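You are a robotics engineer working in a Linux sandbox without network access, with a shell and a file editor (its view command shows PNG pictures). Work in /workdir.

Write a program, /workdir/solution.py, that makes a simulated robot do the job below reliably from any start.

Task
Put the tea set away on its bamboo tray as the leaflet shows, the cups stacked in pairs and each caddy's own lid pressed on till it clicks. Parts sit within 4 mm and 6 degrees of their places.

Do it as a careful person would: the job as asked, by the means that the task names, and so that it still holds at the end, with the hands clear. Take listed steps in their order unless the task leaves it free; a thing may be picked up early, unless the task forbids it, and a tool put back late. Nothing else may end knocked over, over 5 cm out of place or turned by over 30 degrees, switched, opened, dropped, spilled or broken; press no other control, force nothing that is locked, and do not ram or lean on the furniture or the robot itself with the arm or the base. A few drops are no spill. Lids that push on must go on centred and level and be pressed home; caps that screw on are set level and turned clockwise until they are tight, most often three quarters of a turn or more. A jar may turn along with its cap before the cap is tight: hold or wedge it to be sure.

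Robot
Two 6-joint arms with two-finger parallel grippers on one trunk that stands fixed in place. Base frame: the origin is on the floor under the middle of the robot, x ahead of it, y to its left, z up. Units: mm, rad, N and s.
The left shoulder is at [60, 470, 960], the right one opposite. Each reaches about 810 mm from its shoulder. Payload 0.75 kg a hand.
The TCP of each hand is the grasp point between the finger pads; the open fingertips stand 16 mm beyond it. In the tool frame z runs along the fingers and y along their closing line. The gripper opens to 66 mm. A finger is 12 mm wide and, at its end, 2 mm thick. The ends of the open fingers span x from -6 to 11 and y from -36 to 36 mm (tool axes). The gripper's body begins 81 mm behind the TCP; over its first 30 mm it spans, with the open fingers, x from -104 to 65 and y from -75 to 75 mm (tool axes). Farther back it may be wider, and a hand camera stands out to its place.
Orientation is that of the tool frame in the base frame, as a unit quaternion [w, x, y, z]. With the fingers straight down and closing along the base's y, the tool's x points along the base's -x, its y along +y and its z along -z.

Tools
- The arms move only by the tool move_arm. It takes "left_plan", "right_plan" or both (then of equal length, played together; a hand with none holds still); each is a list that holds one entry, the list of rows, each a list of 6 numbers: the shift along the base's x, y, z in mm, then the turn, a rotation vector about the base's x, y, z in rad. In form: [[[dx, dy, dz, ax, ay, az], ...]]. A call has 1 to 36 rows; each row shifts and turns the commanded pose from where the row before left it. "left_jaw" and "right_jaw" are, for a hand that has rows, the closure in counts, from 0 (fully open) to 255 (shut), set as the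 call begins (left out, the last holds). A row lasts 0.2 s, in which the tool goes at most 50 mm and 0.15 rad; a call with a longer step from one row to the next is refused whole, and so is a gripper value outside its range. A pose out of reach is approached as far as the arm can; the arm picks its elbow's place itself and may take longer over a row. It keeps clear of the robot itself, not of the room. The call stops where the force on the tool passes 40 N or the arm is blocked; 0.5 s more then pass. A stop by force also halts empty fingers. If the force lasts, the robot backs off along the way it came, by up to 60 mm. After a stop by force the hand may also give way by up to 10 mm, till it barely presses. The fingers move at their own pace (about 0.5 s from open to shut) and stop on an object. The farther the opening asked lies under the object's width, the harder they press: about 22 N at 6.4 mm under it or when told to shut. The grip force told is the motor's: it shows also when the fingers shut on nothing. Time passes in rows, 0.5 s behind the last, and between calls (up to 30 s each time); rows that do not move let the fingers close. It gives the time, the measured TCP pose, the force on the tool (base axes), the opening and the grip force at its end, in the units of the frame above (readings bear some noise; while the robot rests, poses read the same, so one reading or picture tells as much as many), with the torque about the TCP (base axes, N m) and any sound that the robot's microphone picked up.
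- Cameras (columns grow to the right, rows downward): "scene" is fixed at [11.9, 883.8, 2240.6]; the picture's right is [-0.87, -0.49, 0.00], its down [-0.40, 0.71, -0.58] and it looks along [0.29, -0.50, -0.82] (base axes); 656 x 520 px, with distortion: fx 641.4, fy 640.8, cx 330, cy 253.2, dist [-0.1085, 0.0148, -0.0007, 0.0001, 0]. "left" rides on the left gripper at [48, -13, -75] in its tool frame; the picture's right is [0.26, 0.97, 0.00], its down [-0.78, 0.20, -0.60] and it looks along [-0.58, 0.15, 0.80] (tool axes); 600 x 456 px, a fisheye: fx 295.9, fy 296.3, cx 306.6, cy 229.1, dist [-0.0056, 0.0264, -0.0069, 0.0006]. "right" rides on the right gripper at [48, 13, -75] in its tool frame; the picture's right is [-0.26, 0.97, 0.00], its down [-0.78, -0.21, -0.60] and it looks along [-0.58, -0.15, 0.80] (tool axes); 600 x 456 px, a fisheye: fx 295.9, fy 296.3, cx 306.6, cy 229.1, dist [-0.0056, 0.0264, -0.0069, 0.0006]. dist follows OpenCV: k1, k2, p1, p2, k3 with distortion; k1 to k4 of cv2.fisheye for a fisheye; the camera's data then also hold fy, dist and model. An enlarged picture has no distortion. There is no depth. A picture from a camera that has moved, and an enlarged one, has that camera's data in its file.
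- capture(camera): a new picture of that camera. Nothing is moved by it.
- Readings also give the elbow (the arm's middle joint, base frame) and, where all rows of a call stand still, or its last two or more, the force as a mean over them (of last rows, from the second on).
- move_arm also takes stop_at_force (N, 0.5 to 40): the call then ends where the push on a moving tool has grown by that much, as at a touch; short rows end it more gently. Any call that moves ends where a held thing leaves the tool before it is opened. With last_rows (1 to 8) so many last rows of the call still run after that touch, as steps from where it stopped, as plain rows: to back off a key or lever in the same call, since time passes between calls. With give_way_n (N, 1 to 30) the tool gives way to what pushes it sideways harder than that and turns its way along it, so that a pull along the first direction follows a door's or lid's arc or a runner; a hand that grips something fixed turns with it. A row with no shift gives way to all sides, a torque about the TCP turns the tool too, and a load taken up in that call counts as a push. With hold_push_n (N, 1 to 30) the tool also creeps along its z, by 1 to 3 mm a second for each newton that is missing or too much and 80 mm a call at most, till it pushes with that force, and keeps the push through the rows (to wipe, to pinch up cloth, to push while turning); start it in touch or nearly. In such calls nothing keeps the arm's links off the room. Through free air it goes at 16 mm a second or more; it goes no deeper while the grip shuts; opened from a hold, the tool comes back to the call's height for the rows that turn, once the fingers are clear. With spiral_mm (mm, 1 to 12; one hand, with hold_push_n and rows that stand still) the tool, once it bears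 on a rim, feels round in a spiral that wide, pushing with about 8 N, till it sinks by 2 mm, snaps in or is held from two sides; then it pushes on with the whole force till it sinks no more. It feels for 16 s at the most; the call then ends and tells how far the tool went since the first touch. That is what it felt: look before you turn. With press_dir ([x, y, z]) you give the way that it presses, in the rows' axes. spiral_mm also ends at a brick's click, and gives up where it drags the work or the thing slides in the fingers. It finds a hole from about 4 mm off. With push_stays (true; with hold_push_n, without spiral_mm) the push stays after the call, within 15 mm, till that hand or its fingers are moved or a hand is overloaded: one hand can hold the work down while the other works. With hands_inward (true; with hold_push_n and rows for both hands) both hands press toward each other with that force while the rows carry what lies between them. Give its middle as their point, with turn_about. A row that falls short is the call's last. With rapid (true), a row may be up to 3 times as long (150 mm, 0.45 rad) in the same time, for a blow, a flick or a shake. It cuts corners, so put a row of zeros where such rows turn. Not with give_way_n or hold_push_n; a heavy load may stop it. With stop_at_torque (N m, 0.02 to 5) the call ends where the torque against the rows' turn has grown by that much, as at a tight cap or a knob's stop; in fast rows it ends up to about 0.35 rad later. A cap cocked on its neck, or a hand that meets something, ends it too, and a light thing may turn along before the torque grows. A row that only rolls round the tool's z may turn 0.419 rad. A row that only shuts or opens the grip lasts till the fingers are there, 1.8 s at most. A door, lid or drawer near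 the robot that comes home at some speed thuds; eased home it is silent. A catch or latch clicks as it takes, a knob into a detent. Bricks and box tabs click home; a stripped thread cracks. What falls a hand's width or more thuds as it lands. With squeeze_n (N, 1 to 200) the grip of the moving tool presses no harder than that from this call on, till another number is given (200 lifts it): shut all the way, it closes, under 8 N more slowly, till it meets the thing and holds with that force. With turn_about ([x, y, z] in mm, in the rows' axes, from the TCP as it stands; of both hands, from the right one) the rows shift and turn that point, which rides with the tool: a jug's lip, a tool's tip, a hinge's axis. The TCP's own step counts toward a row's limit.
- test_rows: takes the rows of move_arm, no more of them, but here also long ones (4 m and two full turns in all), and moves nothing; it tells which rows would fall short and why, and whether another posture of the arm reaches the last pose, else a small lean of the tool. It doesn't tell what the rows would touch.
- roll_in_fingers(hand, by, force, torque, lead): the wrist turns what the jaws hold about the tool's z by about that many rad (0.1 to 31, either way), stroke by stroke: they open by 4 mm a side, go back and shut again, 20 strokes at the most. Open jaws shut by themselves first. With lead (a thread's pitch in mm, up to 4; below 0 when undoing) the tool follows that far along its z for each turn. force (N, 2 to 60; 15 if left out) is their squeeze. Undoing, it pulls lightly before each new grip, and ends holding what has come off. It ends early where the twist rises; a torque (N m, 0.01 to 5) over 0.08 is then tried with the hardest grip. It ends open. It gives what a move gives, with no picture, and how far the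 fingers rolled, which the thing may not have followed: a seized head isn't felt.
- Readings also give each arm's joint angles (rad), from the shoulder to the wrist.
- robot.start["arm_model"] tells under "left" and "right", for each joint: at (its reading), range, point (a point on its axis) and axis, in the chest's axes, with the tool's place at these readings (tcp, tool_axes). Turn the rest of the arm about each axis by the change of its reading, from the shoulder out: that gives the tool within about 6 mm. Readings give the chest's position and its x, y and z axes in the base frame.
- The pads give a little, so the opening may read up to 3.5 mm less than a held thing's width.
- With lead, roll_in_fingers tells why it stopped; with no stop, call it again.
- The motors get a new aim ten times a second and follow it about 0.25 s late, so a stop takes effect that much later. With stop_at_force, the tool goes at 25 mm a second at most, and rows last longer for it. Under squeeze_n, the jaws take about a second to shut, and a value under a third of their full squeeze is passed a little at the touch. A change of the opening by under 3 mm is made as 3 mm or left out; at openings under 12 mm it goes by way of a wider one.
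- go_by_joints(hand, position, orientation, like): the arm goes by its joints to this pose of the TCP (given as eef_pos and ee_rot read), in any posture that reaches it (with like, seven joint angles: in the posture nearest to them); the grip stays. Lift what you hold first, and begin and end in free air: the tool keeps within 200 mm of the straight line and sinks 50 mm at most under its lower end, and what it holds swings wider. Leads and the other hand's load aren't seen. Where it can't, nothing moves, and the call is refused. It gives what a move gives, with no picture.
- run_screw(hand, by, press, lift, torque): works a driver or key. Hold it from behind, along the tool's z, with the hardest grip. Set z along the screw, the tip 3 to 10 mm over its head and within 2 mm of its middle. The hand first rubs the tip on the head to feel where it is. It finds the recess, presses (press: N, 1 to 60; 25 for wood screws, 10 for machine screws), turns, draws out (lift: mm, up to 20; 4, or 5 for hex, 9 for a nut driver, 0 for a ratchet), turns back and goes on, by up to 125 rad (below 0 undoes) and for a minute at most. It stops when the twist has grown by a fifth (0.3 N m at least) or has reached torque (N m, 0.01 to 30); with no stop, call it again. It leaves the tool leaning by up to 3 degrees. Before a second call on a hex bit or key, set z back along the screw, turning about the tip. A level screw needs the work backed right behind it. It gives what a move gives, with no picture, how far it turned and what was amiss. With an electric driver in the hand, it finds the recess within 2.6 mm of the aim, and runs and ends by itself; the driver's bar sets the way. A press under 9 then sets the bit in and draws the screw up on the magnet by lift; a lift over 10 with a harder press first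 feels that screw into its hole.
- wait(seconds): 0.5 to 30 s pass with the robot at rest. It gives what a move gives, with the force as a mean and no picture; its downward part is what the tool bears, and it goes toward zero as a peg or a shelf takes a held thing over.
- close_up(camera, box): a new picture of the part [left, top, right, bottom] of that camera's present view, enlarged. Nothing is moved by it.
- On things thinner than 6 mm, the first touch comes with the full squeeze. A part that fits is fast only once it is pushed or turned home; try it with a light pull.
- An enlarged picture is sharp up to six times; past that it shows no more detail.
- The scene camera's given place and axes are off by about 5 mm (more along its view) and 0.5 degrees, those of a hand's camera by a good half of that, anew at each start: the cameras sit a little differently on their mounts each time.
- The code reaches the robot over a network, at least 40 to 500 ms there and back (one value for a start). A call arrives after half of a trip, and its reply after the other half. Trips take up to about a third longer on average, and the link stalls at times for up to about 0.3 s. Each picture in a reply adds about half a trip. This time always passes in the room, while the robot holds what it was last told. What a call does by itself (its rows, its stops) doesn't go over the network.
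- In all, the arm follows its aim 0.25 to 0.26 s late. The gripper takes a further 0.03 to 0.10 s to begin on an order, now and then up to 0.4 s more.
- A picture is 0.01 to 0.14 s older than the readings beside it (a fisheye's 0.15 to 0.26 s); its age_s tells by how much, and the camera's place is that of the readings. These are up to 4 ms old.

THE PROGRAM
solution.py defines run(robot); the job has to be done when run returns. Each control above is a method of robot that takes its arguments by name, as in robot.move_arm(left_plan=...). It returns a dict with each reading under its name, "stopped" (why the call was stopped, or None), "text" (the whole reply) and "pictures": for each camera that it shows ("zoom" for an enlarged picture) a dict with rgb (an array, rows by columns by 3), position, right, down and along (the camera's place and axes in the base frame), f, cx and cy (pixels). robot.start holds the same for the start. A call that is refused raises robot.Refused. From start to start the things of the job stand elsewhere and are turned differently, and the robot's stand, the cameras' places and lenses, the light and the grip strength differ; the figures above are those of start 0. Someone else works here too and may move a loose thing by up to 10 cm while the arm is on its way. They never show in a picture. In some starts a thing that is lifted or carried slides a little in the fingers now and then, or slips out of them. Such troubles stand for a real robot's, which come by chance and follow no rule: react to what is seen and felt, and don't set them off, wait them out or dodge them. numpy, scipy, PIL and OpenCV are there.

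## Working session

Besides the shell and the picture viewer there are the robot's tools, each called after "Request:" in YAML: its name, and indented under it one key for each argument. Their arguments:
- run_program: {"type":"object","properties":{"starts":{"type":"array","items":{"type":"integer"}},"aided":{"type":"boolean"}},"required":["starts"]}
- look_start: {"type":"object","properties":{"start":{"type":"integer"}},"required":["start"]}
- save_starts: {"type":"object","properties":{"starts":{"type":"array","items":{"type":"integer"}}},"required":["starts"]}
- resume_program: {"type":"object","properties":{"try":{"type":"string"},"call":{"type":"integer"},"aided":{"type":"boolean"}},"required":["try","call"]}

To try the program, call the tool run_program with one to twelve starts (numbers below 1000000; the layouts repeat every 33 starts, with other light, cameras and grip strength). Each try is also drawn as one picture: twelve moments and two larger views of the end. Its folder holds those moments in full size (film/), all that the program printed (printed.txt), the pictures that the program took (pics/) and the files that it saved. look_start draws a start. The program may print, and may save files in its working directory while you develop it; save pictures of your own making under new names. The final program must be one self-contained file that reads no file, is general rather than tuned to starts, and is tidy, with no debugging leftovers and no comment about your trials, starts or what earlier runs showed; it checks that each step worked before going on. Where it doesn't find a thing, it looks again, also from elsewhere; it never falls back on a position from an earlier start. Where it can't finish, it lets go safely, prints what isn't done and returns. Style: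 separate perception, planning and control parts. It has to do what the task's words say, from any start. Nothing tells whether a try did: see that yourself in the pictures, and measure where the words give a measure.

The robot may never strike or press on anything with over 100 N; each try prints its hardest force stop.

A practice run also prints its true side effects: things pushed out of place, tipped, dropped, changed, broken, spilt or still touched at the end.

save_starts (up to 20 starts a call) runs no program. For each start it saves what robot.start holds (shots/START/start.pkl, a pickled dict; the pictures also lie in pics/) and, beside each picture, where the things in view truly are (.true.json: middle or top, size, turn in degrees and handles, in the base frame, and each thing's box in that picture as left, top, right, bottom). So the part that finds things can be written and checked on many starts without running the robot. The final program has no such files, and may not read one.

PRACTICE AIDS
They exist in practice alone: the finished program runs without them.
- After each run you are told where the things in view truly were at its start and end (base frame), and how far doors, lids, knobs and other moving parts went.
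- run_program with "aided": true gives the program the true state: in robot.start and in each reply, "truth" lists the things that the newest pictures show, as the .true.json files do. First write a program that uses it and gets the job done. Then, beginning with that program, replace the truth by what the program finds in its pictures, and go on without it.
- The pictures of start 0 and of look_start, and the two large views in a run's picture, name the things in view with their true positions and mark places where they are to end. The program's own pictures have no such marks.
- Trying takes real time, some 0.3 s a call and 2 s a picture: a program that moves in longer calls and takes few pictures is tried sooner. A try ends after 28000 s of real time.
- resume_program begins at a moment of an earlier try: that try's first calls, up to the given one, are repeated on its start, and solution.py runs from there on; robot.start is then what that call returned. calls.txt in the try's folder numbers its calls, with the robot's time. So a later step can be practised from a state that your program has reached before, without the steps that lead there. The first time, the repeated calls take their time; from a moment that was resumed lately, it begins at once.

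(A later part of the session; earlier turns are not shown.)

```bash
cd /workdir && sed -n 222,250p src/10_shapes.py; sed -n 1,66p src/15_kin.py; cat src/25_find.py src/26_parts.py src/27_clutter.py src/28_obstacles.py src/29_world.py
```

```text
                     [recess(name) for name in RECESSES]), np.eye(4))], 152, TRAY_TOP, posts=[], directed=True)

# Cross-sections of a finger: z in the tool frame, its span in x, and its span in y beyond half the opening.
FINGER_SECTIONS = [(16, -2.5, 8.5, 0, 1.5), (0, -8, 12.5, 1.3, 7.5), (-16, -13, 17, 3, 15),
                   (-36, -20, 23, 4.5, 24), (-44, -23, 29, 5, 26), (-58, -26, 30, 6, 27), (-77, -18, 22, 8, 27)]
DARK = (35, 35, 35)
FINGER = {side: Shape([(Block([(x, side * y, z) for z, x0, x1, y0, y1 in FINGER_SECTIONS
                               for x in (x0, x1) for y in (y0, y1)], DARK, DARK), np.eye(4))], 100, 0)
          for side in (1, -1)}


@dataclass(eq=False)
class Body:
    shape: Shape
    pose: np.ndarray
    name: str = ""

    @property
    def position(self):
        return self.pose[:3, 3]

    def at(self, pose):
        return Body(self.shape, pose, self.name)


def finger_bodies(tool, opening):
    return [Body(FINGER[side], tool @ make_pose((0, side * opening / 2, 0)), "finger") for side in (1, -1)]


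# -------------------------------------------------------------------- arms
# Joints are counted the same way on both arms: waist, shoulder, elbow, forearm roll, wrist pitch, wrist roll.

HANDS = ("left", "right")
SHOULDER = {"left": np.array([60.0, 470.0, 960.0]), "right": np.array([60.0, -470.0, 960.0])}
UPPER_ARM, UPPER_ARM_BEND, FOREARM, WRIST = 305.8, 0.196, 300.0, 199.7


def about(axis, angle):
    """Rotations about the axis with this index, by one angle or an array of them."""
    first, second = (axis + 1) % 3, (axis + 2) % 3
    matrix = np.zeros((*np.shape(angle), 3, 3))
    matrix[..., axis, axis] = 1
    matrix[..., first, first] = matrix[..., second, second] = np.cos(angle)
    matrix[..., second, first], matrix[..., first, second] = np.sin(angle), -np.sin(angle)
    return matrix


def about_y(angle):
    return about(1, angle)


def about_z(angle):
    return about(2, angle)


def hand_axes(heading, lean):
    """Tool axes with a level closing line and the fingers leaning from straight down toward the heading."""
    return about_z(heading) @ about_y(np.pi - lean)


def arm_chain(hand, q):
    """The tool pose, and a point on each joint's axis with that axis."""
    waist = about_z(q[0])
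    elbow = SHOULDER[hand] + UPPER_ARM * (waist @ about_y(q[1] + UPPER_ARM_BEND))[:, 2]
    forearm = waist @ about_y(q[1] + q[2]) @ about_z(q[3])
    wrist = elbow + FOREARM * forearm[:, 2]
    axes = forearm @ about_y(q[4]) @ about_z(q[5])
    points = np.array([SHOULDER[hand], SHOULDER[hand], elbow, wrist, wrist, wrist])
    directions = np.array([UP, waist[:, 1], waist[:, 1], forearm[:, 2], forearm[:, 1], axes[:, 2]])
    return make_pose(wrist + WRIST * axes[:, 2], axes), points, directions


def tool_at(hand, q):
    return arm_chain(hand, q)[0]


def joint_motions(hand, q, point):
    """The pose step at a point on the tool for a unit turn of each joint: 6 by 6."""
    _, points, directions = arm_chain(hand, q)
    return np.c_[np.cross(directions, point - points), directions].T


def droop(hand, q):
    """How far the arm's weight draws each joint from its command."""
    tool, points, directions = arm_chain(hand, q)
    weights = np.array([points[2], points[3], points[3] + 100 * tool[:3, 2] + 22 * tool[:3, 0]])
    levers = np.einsum("jwi,ji->jw", np.cross(weights - points[:, None], -UP), directions)
    return (levers * [[0, 0, 0], [60, 18, 0], [0, 3, 17], [0, 0, 12], [0, 0, 77], [0, 0, 0]]).sum(1) * 1e-6


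def joints_for(hand, tool):
    """Joints, elbow up, that give a tool pose or an array of them; out of reach they stretch toward it."""
    x, y, z = np.moveaxis(tool[..., :3, 3] - WRIST * tool[..., :3, 2] - SHOULDER[hand], -1, 0)
    span = np.minimum(np.sqrt(x * x + y * y + z * z), UPPER_ARM + FOREARM - 1e-3)
    at_shoulder = np.arccos(np.clip((UPPER_ARM ** 2 + span ** 2 - FOREARM ** 2) / (2 * UPPER_ARM * span), -1, 1))
class Grid:
    """Points on a level, a step apart; the first index runs along x and the second along y."""

    def __init__(self, low, high, step):
        self.low, self.step = np.array(low, float), step
        self.xy = np.stack(np.meshgrid(*(np.arange(a, b, step) for a, b in zip(low, high)), indexing="ij"), -1)
        self.shape = self.xy.shape[:2]

    def at(self, z):
        return np.dstack([self.xy, np.full(self.shape, z)])

    def index(self, points):
        cell = np.round((points[..., :2] - self.low) / self.step).astype(int)
        return np.clip(cell[..., 0], 0, self.shape[0] - 1), np.clip(cell[..., 1], 0, self.shape[1] - 1)


WORKSPACE = (180, -560), (940, 720)


def correlate(image, kernel):
    return cv2.filter2D(np.float32(image), -1, np.float32(kernel), borderType=cv2.BORDER_CONSTANT)


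def is_bamboo(colours):
    red, green, blue = np.moveaxis(colours, -1, 0)
    return (red > 1.08 * green) & (green > 1.25 * blue) & (green > 0.68 * red)


def is_cloth(colours):
    red, green, blue = np.moveaxis(colours, -1, 0)
    return (green > 1.17 * red) & (green > 1.15 * blue) & (green < 1.55 * red) & (green < 1.55 * blue) & (green > 30)


def guess_tray(picture):
    """The tray's rough pose, up to half a turn, from where the picture shows bamboo."""
    grid, window = Grid(*WORKSPACE, 6), Grid((-180, -180), (181, 181), 6)
    colours, seen = picture.look_at(grid.at(TABLE_Z + TRAY_TOP), sigma=1.8)
    bamboo = is_bamboo(colours) & seen
    best = (0, None)
    for yaw in np.arange(0, np.pi, 4 * DEG):
        beyond = (np.abs(window.xy @ about_z(yaw)[:2, :2]) - TRAY_HALF).max(-1)
        inside, around = np.clip(0.5 - beyond / 16, 0, 1), beyond < 30
        score = correlate(bamboo, 2 * inside - around) - 0.5 * correlate(seen & ~bamboo, inside)
        if score.max() / inside.sum() > max(best[0], 0.15):
            best = (score.max() / inside.sum(), upright(*grid.xy.reshape(-1, 2)[score.argmax()], TABLE_Z, yaw))
    return best[1]


def find_tray(picture, covariance, others=()):
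    """The tray's fit in a picture where nothing is known of its place."""
    guess = guess_tray(picture)
    if guess is None:
        return Fit(None, covariance)
    fits = [fit_pose(picture, [Body(TRAY, guess @ upright(0, 0, 0, turn))], others, covariance) for turn in (0, np.pi)]
    fits += [fit_pose(picture, [Body(TRAY, fit.pose)], others, covariance) for fit in fits]
    return max(fits, key=lambda fit: fit.support)


READING_NOISE = spread(0.3, 0.0012)


class Calibration:
    """Fits both arms' models and the tray's place to what the hands' cameras have seen of the tray."""

    def __init__(self, models):
        self.models, self.sightings, self.tray = models, [], None
        self.belief = np.diag(np.r_[ArmModel.SPREAD, ArmModel.SPREAD, 1e3, 1e3, 10] ** -2.0)
        self.covariance = np.linalg.inv(self.belief)

    def gradient(self, hand, q):
        """How the tray's pose, as this camera would find it, strays with the unknowns: 6 by 39."""
        model, rows, first = self.models[hand], np.zeros((6, 39)), 18 * HANDS.index(hand)
        rows[:, first:first + 18] = -carried(self.tray[:3, 3] - model.camera(q)[:3, 3]) @ model.camera_gradient(q)
        rows[[0, 1, 5], [36, 37, 38]] = 1
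        return rows

    def doubt(self, hand, q):
        """The covariance of the tray's pose in a picture yet to be taken."""
        rows = self.gradient(hand, q)
        return rows @ self.covariance @ rows.T + READING_NOISE

    def add(self, picture, fit):
        self.sightings.append((picture.model.hand, picture.q, inverse(picture.pose) @ fit.pose, fit.covariance))
        if self.tray is None:
            self.tray = upright(*fit.pose[:2, 3], TABLE_Z, yaw_of(fit.pose))
        for _ in range(5):
            information = self.belief.copy()
            pull = -self.belief @ np.r_[(*(self.models[hand].values for hand in HANDS), np.zeros(3))]
            for hand, q, seen, covariance in self.sightings:
                miss = difference(self.models[hand].camera(q) @ seen, self.tray)
                rows, weight = self.gradient(hand, q), np.linalg.inv(covariance + READING_NOISE)
                weight /= np.sqrt(1 + miss @ weight @ miss / 12)
                information += rows.T @ weight @ rows
                pull += rows.T @ weight @ miss
            self.covariance = np.linalg.inv(information)
            step = self.covariance @ pull
            for hand, change in zip(HANDS, step[:36].reshape(2, 18)):
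                self.models[hand].set(self.models[hand].values + change)
            self.tray = nudged(self.tray, np.r_[step[36:38], 0, 0, 0, step[38]])
def rim_votes(pictures, grid, rim):
    """For each place, how well the pictures agree that a rim of this height and these radii stands over it."""
    window = Grid((-30, -30), (30.1, 30.1), grid.step)
    x, y = np.moveaxis(window.xy, -1, 0)
    ring = sum(np.exp(-((np.hypot(x, y) - radius) / 1.8) ** 2) for radius in rim[1:])
    ring, doubled = ring / ring.sum(), 2 * np.arctan2(y, x)
    along, across, weight = np.zeros((3, *grid.shape), np.float32)
    for picture in pictures:
        near = np.linalg.norm(grid.xy - picture.eye[:2], axis=-1) < 1.7 * (picture.eye[2] - TABLE_Z - rim[0])
        if not near.any():
            continue
        box = tuple(slice(index.min(), index.max() + 1) for index in np.nonzero(near))
        colours, seen = picture.look_at(grid.at(TABLE_Z + rim[0])[box])
        seen &= near[box]
        dx, dy = (cv2.Sobel(colours, -1, *order, ksize=1) for order in ((0, 1), (1, 0)))
        scale = seen / ((dx ** 2 + dy ** 2).sum(-1) + 25 ** 2)
        along[box] += scale * (dx ** 2 - dy ** 2).sum(-1)
        across[box] += scale * (2 * dx * dy).sum(-1)
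        weight[box] += seen
    votes = correlate(along, ring * np.cos(doubled)) + correlate(across, ring * np.sin(doubled))
    return votes / (correlate(weight, ring) + 0.5)


def peaks(votes, grid, count):
    tops = (votes >= cv2.dilate(votes, np.ones((9, 9)))) & (votes > 0.12)
    return grid.xy[tops][np.argsort(-votes[tops])[:count]]


def body_pixels(picture, body, others):
    """The colours seen and the colours expected at points spread over what shows of a body, and its share in view."""
    reach = body.shape.reach + body.shape.height / 2
    offsets = Grid((-reach, -reach), (reach, reach), reach / 14).at(0).reshape(-1, 3)
    middle = apply(body.pose, UP * body.shape.height / 2)
    rays = unit(middle + offsets @ turn_between(UP, unit(middle - picture.eye)).T - picture.eye)
    pixels = picture.project(picture.eye + rays)
    whole = trace([body], picture.eye, rays)[1] == 0
    _, owner, _, expected = trace([body, *picture.fingers, *others], picture.eye, rays)
    shown = (owner == 0) & picture.shows(pixels)
    return sample(picture.blurred(0.7), pixels[shown]), expected[shown], shown.sum() / max(whole.sum(), 1)


def redness(colours):
    return (colours[:, 0] - colours[:, 1]) / (colours[:, 0] + colours[:, 1] + 20)


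def wrong_colour(picture, body, others):
    """By how much the body's hue in the picture misses its own, allowing for glare: 0 to about 0.6."""
    seen, expected, _ = body_pixels(picture, body, others)
    expected = np.nan_to_num(expected, nan=100) if np.isnan(body.shape.solids[0][0].colours).all() else expected
    known = ~np.isnan(expected[:, 0])
    if known.sum() < 5:
        return 0.0
    found, own = np.median(redness(seen[known])), np.median(redness(expected[known]))
    low, high = sorted((0.5 * own, 1.2 * own))
    return max(low - 0.04 - found, found - high - 0.04, 0.0)


def best_pictures(pictures, body, others, count):
    """The pictures that show most of the body, large and from well above."""
    def worth(picture):
        sight = unit(picture.eye - body.position)
        return picture.pixels_per_mm(body.position) * sight[2] * picture.shows(picture.project(body.position + 20 * UP))

    near = [picture for picture in sorted(pictures, key=worth, reverse=True)[:3 * count] if worth(picture) > 0.25]
    worths = [worth(picture) * body_pixels(picture, body, others)[2] ** 3 for picture in near]
    return [near[k] for k in np.argsort(worths)[::-1][:count] if worths[k] > 0.08]


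def find_turn(pictures, body, others):
    """The body turned about its axis so that its handle, spout or lip lies where the pictures show it."""
    def score(turn):
        turned, total = body.at(body.pose @ upright(0, 0, 0, turn)), 0.0
        for picture in pictures:
            edges = visible_edges(picture, [turned], others, 2.5)
            edges = edges[np.hypot(*apply(inverse(turned.pose), edges.points)[:, :2].T) > body.shape.radius + 1.2]
            if len(edges):
                pixels, normals = edges.in_picture(picture)
                total += edge_scores(picture, edges, pixels[:, None], normals, 1.0).sum() / (len(edges) + 6)
        return total

    turn = max(np.arange(0, 360, 10) * DEG, key=score)
    return body.at(body.pose @ upright(0, 0, 0, max(turn + np.arange(-6, 7, 3) * DEG, key=score)))


def standing(shift, turn=1e-4):
    """The covariance of a thing that stands level at a known height."""
    return spread((shift, shift, 0.3), (0.002, 0.002, turn))


def examine(pictures, body, others):
    """The body fitted to the best of the pictures, and how well they bear it out (up to 1)."""
    pictures, scores, places = best_pictures(pictures, body, others, 3), [], []
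    if body.shape.directed and pictures:
        body = find_turn(pictures, body, others)
    for picture in pictures:
        fit = fit_pose(picture, [body], others, standing(2, 3 * DEG if body.shape.directed else 1e-4), wide=False)
        scores.append(fit.support - 1.5 * wrong_colour(picture, body.at(fit.pose), others))
        places.append(difference(fit.pose, body.pose) * [1, 1, 0, 0, 0, 1])
    if not pictures:
        return body, 0.0
    return body.at(nudged(body.pose, np.median(places, axis=0))), np.mean(scores)


def find_parts(pictures, names, known, area=WORKSPACE):
    """The named parts, standing on the table clear of the known bodies, as far as the pictures show them."""
    grid, trials = Grid(*area, 2.5), []
    free = Obstacles(known).clearance(grid.at(TABLE_Z + 5)) > 14
    votes = {rim: rim_votes(pictures, grid, rim) * free for rim in {PARTS[name].rim for name in names}}
    for shape in dict.fromkeys(PARTS[name] for name in names):
        alike = sum(part.rim == shape.rim for part in PARTS.values())
        for x, y in peaks(votes[shape.rim], grid, alike + (1 if shape.directed else 3)):
            body, score = examine(pictures, Body(shape, upright(x, y, TABLE_Z)), known)
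            trials.append((score + 0.7 * votes[shape.rim][grid.index(np.array([x, y]))], score, body))
    found = {}
    for _, score, body in sorted(trials, key=lambda trial: -trial[0]):
        name = next((name for name in names if name not in found and PARTS[name] is body.shape), None)
        apart = all(np.linalg.norm(body.position - other.position) > 38 for other in found.values())
        if name and apart and score > 0.4:
            found[name] = Body(body.shape, body.pose, name)
    return found
class Clutter:
    """Whatever else stands on the cloth, as heights: a place is free where a picture shows the cloth through it."""
    LEVELS = np.arange(0, 161, 16)
    TALL = 300      # what no picture sees over is a leaflet, which leans away from the robot

    def __init__(self, pictures, known):
        self.grid = grid = Grid(*WORKSPACE, 6)
        points = np.stack([grid.at(TABLE_Z + level) for level in self.LEVELS])
        cloth, others = 0, []
        for picture in pictures:
            colours, seen = picture.look_at(points, known)
            seen &= np.linalg.norm(grid.xy - picture.eye[:2], axis=-1) < 2.5 * (picture.eye[2] - points[..., 2])
            cloth = cloth + (seen & is_cloth(colours))
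            others.append(seen & ~is_cloth(colours))
        free, explained = cloth > 0.1 * np.sum(others, 0), Obstacles(known).clearance(points[0]) < 12
        self.inland = self.cloth_depth(free[0], explained)
        hiding = 0
        for picture, other in zip(pictures, others):
            rays = points[1:4] - picture.eye
            behind = picture.eye + rays * (TABLE_Z - picture.eye[2]) / rays[..., 2:]
            hiding = hiding + (other[1:4] & free[0][grid.index(behind)])
        solid = np.zeros_like(free)
        solid[0], solid[1:4] = np.any(others, 0)[0] & (self.inland > 15), hiding >= 2
        solid &= ~free & ~explained
        begun = np.cumsum(ndimage.binary_opening(solid, np.ones((1, 2, 2))), 0) > 0
        ended = begun & free
        heights = begun[-1] * np.where(ended.any(0), self.LEVELS[ended.argmax(0)], self.TALL)
        heights = ndimage.grey_closing(heights, 4)
        nearest = ndimage.distance_transform_edt(self.inland <= 27, return_indices=True)[1]
        heights = np.maximum(heights, ndimage.grey_opening(heights[tuple(nearest)], 9))
        leaning = heights == self.TALL
        self.heights = np.where(leaning, np.minimum(self.TALL, 60 + 2.2 * grid.step * np.cumsum(leaning, 0)), heights)
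        levels = np.arange(0, self.TALL + 60, grid.step)
        self.distance = ndimage.distance_transform_edt(levels >= self.heights[..., None]) * grid.step

    def cloth_depth(self, bare, explained):
        """How far each place lies inside the rectangle of the cloth."""
        labels, _ = ndimage.label(ndimage.binary_opening(bare | explained))
        table = labels == np.bincount(labels[bare & (labels > 0)]).argmax()
        corners = cv2.boxPoints(cv2.minAreaRect(np.float32(np.argwhere(table & bare)[:, ::-1])))
        covered = cv2.fillConvexPoly(np.zeros(bare.shape, np.uint8), np.int32(corners.round()), 1)
        return ndimage.distance_transform_edt(np.pad(covered, 1))[1:-1, 1:-1] * self.grid.step

    def clearance(self, points):
        cells = (points - [*self.grid.low, TABLE_Z]) / self.grid.step
        return ndimage.map_coordinates(self.distance, np.moveaxis(cells, -1, 0), order=1, mode="nearest") - 7


def strange_area(picture, centre, radius, known, clutter):
    """How much of the table round the centre, in square mm, shows neither cloth nor anything known."""
    grid = Grid(centre[:2] - radius, centre[:2] + radius, 3)
    points = grid.at(TABLE_Z)
    colours, seen = picture.look_at(points, known, sigma=1.5)
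    toward = (picture.eye - points) / (picture.eye[2] - TABLE_Z)
    for height in (0, 15, 30, 50, 70):
        seen &= Obstacles(known, clutter).clearance(points + height * toward) > 4
    seen &= (np.linalg.norm(grid.xy - centre[:2], axis=-1) < radius) & (clutter.inland[clutter.grid.index(points)] > 15)
    return ndimage.binary_opening(seen & ~is_cloth(colours), np.ones((3, 3))).sum() * grid.step ** 2
class Obstacles:
    """Tells how far points are from bodies that stand upright and from a map of heights."""

    def __init__(self, bodies, clutter=None):
        self.clutter = clutter
        self.trays = [inverse(body.pose) for body in bodies if body.shape is TRAY]
        self.posts = np.array([(*apply(body.pose, (x, 0, top)), radius) for body in bodies
                               for x, radius, top in body.shape.posts]).reshape(-1, 4)

    def clearance(self, points):
        """The distance to the nearest obstacle, not counting the table; negative inside."""
        def beyond(aside, above):
            return np.hypot(np.maximum(aside, 0), np.maximum(above, 0)) + np.minimum(np.maximum(aside, above), 0)

        least = np.full(points.shape[:-1], 100.0) if self.clutter is None else self.clutter.clearance(points)
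        for x, y, top, radius in self.posts:
            aside = np.hypot(points[..., 0] - x, points[..., 1] - y) - radius
            least = np.minimum(least, beyond(aside, points[..., 2] - top))
        for to_tray in self.trays:
            own = apply(to_tray, points)
            least = np.minimum(least, beyond((np.abs(own[..., :2]) - TRAY_HALF).max(-1), own[..., 2] - TRAY_TOP))
        return least
class World:
    """What is known of the table: the tray, the parts seated on it, the loose ones and the clutter."""

    def __init__(self, tray):
        self.tray, self.seated, self.loose, self.clutter = tray, {}, {}, None
        self.clicked = set()

    def undone(self, names=SEATS):
        return [name for name in names if name not in self.seated or SEATS[name].pressed and name not in self.clicked]

    def on_tray(self, tray=None):
        """The tray and the parts seated on it."""
        tray = self.tray if tray is None else tray
        return [Body(TRAY, tray, "tray"), *(Body(PARTS[name], tray @ pose, name) for name, pose in self.seated.items())]

    def bodies(self, without=None):
        return [body for body in [*self.on_tray(), *self.loose.values()] if body.name != without]

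    def obstacles(self, without=None):
        return Obstacles(self.bodies(without), self.clutter)

    def seat(self, name):
        """The pose in the tray's frame at which a part belongs."""
        seat = SEATS[name]
        if seat.base is None:
            return upright(*RECESSES[name][:2], seat.rise, seat.yaw)
        return upright(*(self.seated[seat.base][:3, 3] + seat.rise * UP))
```

```bash
cd /workdir && cat src/30_plan.py src/32_grasp.py src/34_route.py src/40_control.py
```

```text
# ---------------------------------------------------------------- planning

def bearing(hand, point):
    """The direction from the shoulder to a point, seen from above."""
    return np.arctan2(*(point[:2] - SHOULDER[hand][:2])[::-1])


def glide(hand, start, end, count):
    """Tool poses, easing in and out, along which the wrist goes straight and the hand turns within its range."""
    wrists = [pose[:3, 3] - WRIST * pose[:3, 2] for pose in (start, end)]
    headings = [bearing(hand, wrist) + wrap(np.arctan2(-pose[0, 1], pose[1, 1]) - bearing(hand, wrist))
                for pose, wrist in zip((start, end), wrists)]
    first, last = (about_z(-heading) @ pose[:3, :3] for heading, pose in zip(headings, (start, end)))
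    tipping = rotation_vector(last @ first.T)
    poses = []
    for part in (1 - np.cos(np.pi * np.arange(1, count + 1) / count)) / 2:
        axes = about_z(headings[0] + part * (headings[1] - headings[0])) @ rotation(part * tipping) @ first
        poses.append(make_pose(wrists[0] + part * (wrists[1] - wrists[0]) + WRIST * axes[:, 2], axes))
    return np.array(poses)


def lookouts(hand, random=None):
    """Tool poses, high over everything, from which the camera sees this hand's side of the table."""
    side = 1 if hand == "left" else -1
    spots = [(420, 70, 970, 0, 10), (520, 170, 960, 0, 15), (530, 400, 960, 0, 15), (400, 420, 970, 60, 0),
             (400, 330, 970, -70, 0), (280, 400, 970, 0, 0), (290, 130, 970, 0, 0)]
    if random is not None:
        spots += random.uniform((-40, -60, -20, -40, 0), (30, 60, 0, 40, 10), (len(spots), 5))
    return [make_pose((x, side * y, z), hand_axes(side * heading * DEG, lean * DEG)) for x, y, z, heading, lean in spots]


def telling_view(calibration, picture, random):
    """The tool pose, well over the table, from which a picture of the tray would add most to the calibration."""
    model, tray, camera = picture.model, calibration.tray, copy.copy(picture)
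    marks = apply(tray, box_corners((-120, 0, 120), (-75, 0, 75), (TRAY_TOP,)))
    best = (-np.inf, None)
    for _ in range(700):
        heading = bearing(model.hand, tray[:3, 3]) + random.uniform(-1.9, 1.9)
        axes = hand_axes(heading, random.uniform(-15, 40) * DEG)
        sight = axes @ unit([random.uniform(-0.5, -0.1), random.uniform(-0.3, 0.3), 1])
        eye = marks[4] - random.uniform(190, 320) * sight
        tool = make_pose(eye - axes @ model.mount[:3, 3], axes)
        if tool[2, 3] < TABLE_Z + 150 or tool[0, 3] > marks[:, 0].max() - 60 or model.leeway(tool) < 0:
            continue
        camera.place(tool @ model.mount)
        hidden = trace(camera.fingers, camera.eye, unit(marks - camera.eye))[1] >= 0
        if (camera.shows(camera.project(marks)) & ~hidden).sum() >= 7:
            gain = np.linalg.slogdet(calibration.doubt(model.hand, model.joints(tool)) + spread(0.2, 0.002))[1]
            best = max(best, (gain, tool), key=lambda pair: pair[0])
    return best[1]
PINCH = np.array([3.0, 0.0, 10.0])      # the point between the fingertips, in the tool frame, that a part's axis meets
FINGERTIP = np.array([8.0, 0.0, 16.0])  # the corner of the shut fingers that touches first
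LEANS = np.array([-20, -10, 0, 10, 15, 20, 25, 30, 35, 40, 45, 50, 53, 56, 60]) * DEG
HEADINGS = np.arange(0, 360, 6) * DEG
POT_EARS = Shape([], POT.reach, POT.height, posts=[post for post in POT.posts if post[0]])


@functools.lru_cache(maxsize=None)
def hand_balls(hand, opening):
    """Rows of x, y, z in the tool frame and radius, which together outline the hand."""
    sections = np.array(FINGER_SECTIONS[::-1], float)
    balls = []
    for z in (16, 12, 8, 4, 0, -5, -10, -16, -23, -31, -40, -50, -62):
        x0, x1, y0, y1 = (np.interp(z, sections[:, 0], column) for column in sections.T[1:])
        balls += [(x, side * (opening / 2 + y), z, 0) for side in (1, -1)
                  for x, y in ((x0, y0), (x1, y0), (x0, y1), (x1, y1), ((x0 + x1) / 2, y0), ((x0 + x1) / 2, y1))]
    balls += [(x, y, -89, 13) for x in (-10, 12) for y in np.linspace(-66, 66, 9)]
    balls += [(x, -14 if hand == "left" else 14, z, 13) for x, z in ((53, -81), (50, -95), (35, -98))]
    balls += [(x, y, z, 14) for x in (-100, -83, -66) for y in (-10, 10) for z in (-102, -126)]
    return np.array(balls + [(0, 0, z, 42) for z in (-135, -165, -200)])


def part_balls(load):
    """The outline of a held part's underside, like that of the hand."""
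    shape, angles = load.shape, np.arange(12) * np.pi / 6
    points = [(shape.radius * np.cos(angle), shape.radius * np.sin(angle), 0) for angle in angles] + [(0, 0, 0)]
    points += [(x + np.sign(x) * radius, 0, 14) for x, radius, _ in shape.posts]
    return np.c_[apply(load.pose, points), np.zeros(len(points))]


def room(obstacles, tools, balls):
    """For each tool pose, how far the balls stay from the obstacles; the bulky ones need more."""
    points, bulky = apply(tools, balls[:, :3]), balls[:, 3] > 0
    clearance = np.minimum(obstacles.clearance(points), np.where(bulky, points[..., 2] - TABLE_Z, np.inf))
    return (clearance - balls[:, 3] - 3 * bulky).min(-1)


def grasp_pose(body, heading, lean):
    """The tool pose, or an array of them, that holds the body; heading and lean count from its own axes."""
    axes = hand_axes(heading, lean)
    height = body.shape.grip[0] + (16 - PINCH[2]) * np.cos(lean) + 5.5 * np.abs(np.sin(lean))
    return body.pose @ make_pose(np.multiply.outer(height, UP) - axes @ PINCH, axes)


def grasp_costs(model, body, obstacles, opening):
    """How awkward it is to hold the body where it stands, by lean and by heading from the body's own x."""
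    shape = body.shape
    lean, heading = np.meshgrid(LEANS, HEADINGS, indexing="ij")
    tools = grasp_pose(body, heading, lean)
    leeway = np.minimum(model.leeway(lifted(tools, -4)), model.leeway(lifted(tools, 65)))
    usable = (leeway > 0) & (shape.directed * np.abs(np.sin(heading)) < 0.8)
    costs = np.full(lean.shape, np.inf)
    if usable.any():
        balls = hand_balls(model.hand, opening)
        clearance = room(obstacles, tools[usable], balls)
        if shape is POT:
            clearance = np.minimum(clearance, room(Obstacles([Body(POT_EARS, body.pose)]), tools[usable], balls) - 1)
        off_line = np.abs(wrap(heading + yaw_of(body.pose) - bearing(model.hand, body.position)))
        bend = np.maximum(model.joints(tools)[..., 2] - UPPER_ARM_BEND, 0.2)
        ease = ((lean / 0.6) ** 2 + (lean < 0) * 0.3 + 0.5 * np.exp(-leeway.clip(0) / 0.1) + 0.1 * off_line ** 2
                + 0.15 / bend ** 2 + 0.6 * shape.directed * np.sin(heading) ** 2)
        costs[usable] = np.where(clearance > 1.5, ease[usable] + 5 * np.exp(-clearance.clip(0) / 3), np.inf)
    return costs


@dataclass
class Transfer:
    """A part's way in one hand from where it stands to a goal."""
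    cost: float
    hand: str = None
    lean: float = 0.0
    pick_heading: float = 0.0   # from the part's own x
    goal: np.ndarray = None     # the part's pose there, turned as the hand will hold it


def cheapest_transfer(body, goal, picks, places):
    """The best transfer, from each hand's grasp costs at both ends."""
    best = Transfer(np.inf)
    for hand in HANDS:
        costs = picks[hand][:, :, None] + 1.5 * places[hand][:, None, :]
        if body.shape.directed:
            costs = np.where(np.eye(len(HEADINGS)), costs, np.inf)
        lean, pick, place = np.unravel_index(costs.argmin(), costs.shape)
        if costs.min() < best.cost:
            turned = goal @ upright(0, 0, 0, HEADINGS[place] - HEADINGS[pick])
            best = Transfer(costs.min(), hand, LEANS[lean], HEADINGS[pick], turned)
    return best


RELAY_COST = 3.0


def plan_transfer(models, body, goal, others, clutter, direct=True):
    """The next transfer that brings the body to the goal: straight there, or to a free spot to take it anew."""
    shape, obstacles = body.shape, Obstacles(others, clutter)

    def costs(pose, opening):
        return {hand: grasp_costs(models[hand], body.at(pose), obstacles, opening) for hand in HANDS}

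    picks, places = costs(body.pose, shape.grip[2]), costs(goal, shape.grip[1] + RELEASE)
    best = cheapest_transfer(body, goal, picks, places) if direct else Transfer(np.inf)
    least = RELAY_COST + min(c.min() for c in picks.values()) + 1.5 * min(c.min() for c in places.values())
    if best.cost > least:
        for spot in free_spots(body, obstacles):
            pose = upright(*spot, yaw_of(body.pose))
            there = costs(pose, shape.grip[2])
            for steps in range(len(HEADINGS)) if shape.directed else [0]:
                turned = pose @ upright(0, 0, 0, HEADINGS[steps])
                shifted = {hand: np.roll(c, -steps, 1) + 0.6 * shape.directed * np.sin(HEADINGS) ** 2
                           for hand, c in there.items()}
                first = cheapest_transfer(body, turned, picks, shifted)
                first.cost += (RELAY_COST + cheapest_transfer(body, goal, shifted, places).cost
                               + np.linalg.norm(spot - body.position) / 1000)
                best = min(best, first, key=lambda transfer: transfer.cost)
    return best


RELEASE = 9.0     # by how much the fingers open to let go


def free_spots(body, obstacles):
    """Places on the cloth, a hand's width apart, with room to set the body down."""
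    clutter = obstacles.clutter
    points = clutter.grid.at(TABLE_Z + 5)
    spare = np.minimum(obstacles.clearance(points) - body.shape.reach, 3 * (clutter.inland - body.shape.radius - 4))
    spots = []
    while spare.max() > 8 and len(spots) < 60:
        spot = clutter.grid.xy.reshape(-1, 2)[spare.argmax()]
        spare[np.linalg.norm(clutter.grid.xy - spot, axis=-1) < 55] = 0
        spots.append(np.r_[spot, TABLE_Z])
    return spots


def pressing_pose(models, point):
    """The hand, and its pose with the shut fingertips on the point, that can press there most nearly upright."""
    best = (np.inf, None, None)
    for (hand, model), lean in itertools.product(models.items(), LEANS[LEANS > 0]):
        axes = hand_axes(bearing(hand, point), lean)
        tool = make_pose(point - axes @ FINGERTIP, axes)
        leeway = min(model.leeway(lifted(tool, -10)), model.leeway(lifted(tool, 45)))
        if leeway > 0:
            best = min(best, (lean + np.exp(-leeway / 0.08), hand, tool), key=lambda option: option[0])
    return best[1:]
def drawn_in(model, tool, by):
    """The tool pose drawn level toward the shoulder by this much, or by more if the arm would not reach it."""
    wrist = tool[:3, 3] - WRIST * tool[:3, 2] - apply(model.stand, SHOULDER[model.hand])
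    excess = np.hypot(*wrist[:2]) - np.sqrt(max(598.0 ** 2 - wrist[2] ** 2, 0))
    return make_pose(np.r_[-unit(wrist[:2]) * max(by, excess), 0]) @ tool


def plan_route(model, start, end, balls, obstacles):
    """Tool poses to pass on the way: up, across at a height that clears everything, and down to the end."""
    def raised(tool, level):
        lowest = (apply(tool, balls[:, :3])[:, 2] - balls[:, 3]).min()
        return drawn_in(model, lifted(tool, max(TABLE_Z + level - lowest, 0)), 0)

    best = (-np.inf, None)
    for inward, level in itertools.product((0, 80, 160), range(80, 230, 15)):
        first, last = raised(start, level), raised(end, level)
        stops = [first, drawn_in(model, first, inward), drawn_in(model, last, inward), last]
        poses = np.vstack([glide(model.hand, a, b, 24) for a, b in zip(stops, stops[1:])])
        spare = min(room(obstacles, poses, balls).min() - 16, 300 * (model.leeway(poses).min() + 0.04))
        best = max(best, (spare, stops), key=lambda pair: pair[0])
        if spare > 0:
            break
    return [*best[1], end]


def step_order(models, world, names):
    """The parts of one step, first the one whose seat is harder to reach past the other."""
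    def trouble(name, after):
        goals = {each: Body(PARTS[each], world.tray @ world.seat(each)) for each in names}
        obstacles = Obstacles(world.on_tray() + [goals[each] for each in after], world.clutter)
        return min(grasp_costs(model, goals[name], obstacles, PARTS[name].grip[1] + RELEASE).min()
                   for model in models.values())

    return min(itertools.permutations(names),
               key=lambda order: sum(min(trouble(name, order[:k]), 100) for k, name in enumerate(order)))
# ----------------------------------------------------------------- control

FRICTION = np.array([3, 15, 5, 3, 2.5, 3]) * 1e-3     # by how much a moving joint trails its command
EAGER = np.array([6, 10, 1, 1, 1, 1])                 # how fast that is made up for when the joint turns back
STIFFNESS = np.array([43, 265, 227, 78, 37, 10]) * 1e3
PARKED = np.array([1.0, -0.7, 2.2, 0, 1.6, 0])
MOST_ROWS = 36
WIDEST = 66.0


class Stopped(Exception):
    """A move ended early."""


def told_tool(reply, hand):
    return make_pose(reply[hand + "_eef_pos"], Rotation.from_quat(np.roll(reply[hand + "_ee_rot"], -1)).as_matrix())


def told_camera(data):
    return make_pose(data["position"], rotation(rotation_vector(np.c_[data["right"], data["down"], data["along"]])))


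class Arm:
    """Moves one arm by its readings. Poses are true ones, as far as its model knows."""

    def __init__(self, robot, hand):
        self.robot, self.hand = robot, hand
        self.model = ArmModel(hand, inverse(told_tool(robot.start, hand)) @ told_camera(robot.start["pictures"][hand]))
        self.load, self.heard = None, ""      # the part that it holds, with its pose in the tool frame
        self.read(robot.start)
        self.forget_command()

    def read(self, reply):
        self.reply, self.q = reply, joints_for(self.hand, told_tool(reply, self.hand))
        self.opening = reply[self.hand + "_grip_width"]
        self.heard += reply.get("heard") or ""

    @property
    def tool(self):
        return self.model.tool(self.q)

    @property
    def pull(self):
        """How far each joint's command seems to lie beyond it, apart from droop."""
        return self.command + droop(self.hand, self.q) - self.q

    def forget_command(self):
        """The robot does not tell the pose that it is commanded to; this is a first guess at it."""
        self.command, self.slack, self.doubt = self.q - droop(self.hand, self.q), np.zeros(6), spread(5, 0.015)

    def learn_command(self, before):
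        """Corrects the guess at the command after a move through free air: joints that moved trail by their friction."""
        moved = (self.q - before) * np.sign(self.slack) > 0.004
        length = np.linalg.norm(tool_at(self.hand, self.q)[:3, 3] - tool_at(self.hand, before)[:3, 3])
        self.doubt = self.doubt + spread(0.25, 0.0015) * (1 + length / 30)
        joints = np.linalg.inv(joint_motions(self.hand, self.command, tool_at(self.hand, self.command)[:3, 3]))
        noise = np.diag(np.where(moved, 0.002, 0.001 + 0.6 * FRICTION) ** 2) + joints @ spread(0.3, 0.002) @ joints.T
        gain = self.doubt @ joints.T @ np.linalg.inv(joints @ self.doubt @ joints.T + noise)
        step = gain @ (self.slack - self.pull)
        self.command = joints_for(self.hand, nudged(tool_at(self.hand, self.command), step))
        self.doubt = self.doubt - gain @ joints @ self.doubt
        self.slack = np.where(moved, self.slack, (self.slack + np.clip(self.pull, -FRICTION, FRICTION)) / 2)

    def look(self):
        reply = self.robot.capture(camera=self.hand)
        data, self.heard = reply["pictures"][self.hand], self.heard + (reply.get("heard") or "")
        self.q = joints_for(self.hand, told_camera(data) @ inverse(self.model.told_mount))
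        return Picture(data, self.model, self.q, self.opening)

    def send(self, commands, opening=None, **options):
        """Plays joint commands, one a row or more where the step is long."""
        poses, rows = [tool_at(self.hand, q) for q in [self.command, *commands]], []
        for before, after in zip(poses, poses[1:]):
            step = difference(after, before)
            pieces = int(max(np.linalg.norm(step[:3]) / 48, np.linalg.norm(step[3:]) / 0.145)) + 1
            rows += [(step / pieces).tolist()] * pieces
        if opening is not None:
            options[self.hand + "_jaw"] = int(np.clip(round(255 * (1 - opening / WIDEST)), 0, 255))
        for first in range(0, len(rows), MOST_ROWS):
            self.read(self.robot.move_arm(**{self.hand + "_plan": [rows[first:first + MOST_ROWS]]}, **options))
            if self.reply["stopped"]:
                self.forget_command()
                self.command = self.q
                raise Stopped(self.reply["stopped"])
        self.command = commands[-1]

    def follow(self, path, free=True, **options):
        """Takes the joints along a path, making up for droop and friction."""
        commands, start = [], self.q
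        for last, q in zip([start, *path], path):
            self.slack = np.clip(self.slack + EAGER * (q - last), -FRICTION, FRICTION)
            commands.append(q - droop(self.hand, q) + self.slack)
        self.send(commands, **options)
        if free:
            self.learn_command(start)

    def move(self, stops, pace=35.0, **options):
        """Glides from pose to pose at no more than pace mm a row."""
        path, start = [], self.tool
        for stop in stops:
            turn = np.abs(self.model.joints(stop) - self.model.joints(start)).max()
            length = max(np.linalg.norm(stop[:3, 3] - start[:3, 3]), 300 * turn * (pace > 15))
            if length > 1 or stop is stops[-1]:
                path += list(self.model.joints(glide(self.hand, start, stop, int(1.6 * length / pace) + 1)))
                start = stop
        self.follow(path, **options)

    def settle(self, goal, held=np.eye(4), aside=0.6, height=2.0):
        """Trims the joints till a frame that the tool carries is at the goal; the shoulder turns back only if it must."""
        for attempt in range(8):
            allowed = np.array([aside, aside, height, 0.02, 0.02, 0.02]) * (1 + attempt / 8)
            now = self.tool @ held
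            miss = difference(goal, now) / allowed
            if max(np.hypot(*miss[:2]), *np.abs(miss[2:])) < 1:
                return
            motions = joint_motions(self.hand, self.q + self.model.offsets, now[:3, 3]) / allowed[:, None]
            for shoulder in (1e-5, 0.05):
                ease = np.diag(np.array([0.05, shoulder, 0.02, 0.02, 0.02, 0.02]) ** -2.0)
                step = np.linalg.solve(motions.T @ motions + ease, motions.T @ miss)
                if np.abs(miss - motions @ step).max() < 0.6:
                    break
            self.follow([self.q + step])

    def bear_down(self, force, point, rest):
        """Pushes straight down with about this force at a point, by commanding the soft joints past their rest."""
        torques = -force * joint_motions(self.hand, rest + self.model.offsets, point)[2]
        self.slack = FRICTION * np.tanh(torques / 800)
        command = rest - droop(self.hand, rest) + torques / STIFFNESS + self.slack
        self.send([self.command + (command - self.command) * part for part in (1 / 3, 2 / 3, 1, 1)])

    def relax(self):
        self.bear_down(0, np.zeros(3), self.q)

    def rise(self, height, **options):
        self.move([drawn_in(self.model, lifted(self.tool, height), 0)], 12, **options)

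    def set_opening(self, opening):
        self.send([self.command] * 4, opening)

    def parked_pose(self):
        return self.model.tool(PARKED * [-1 if self.hand == "left" else 1, 1, 1, 1, 1, 1])
```

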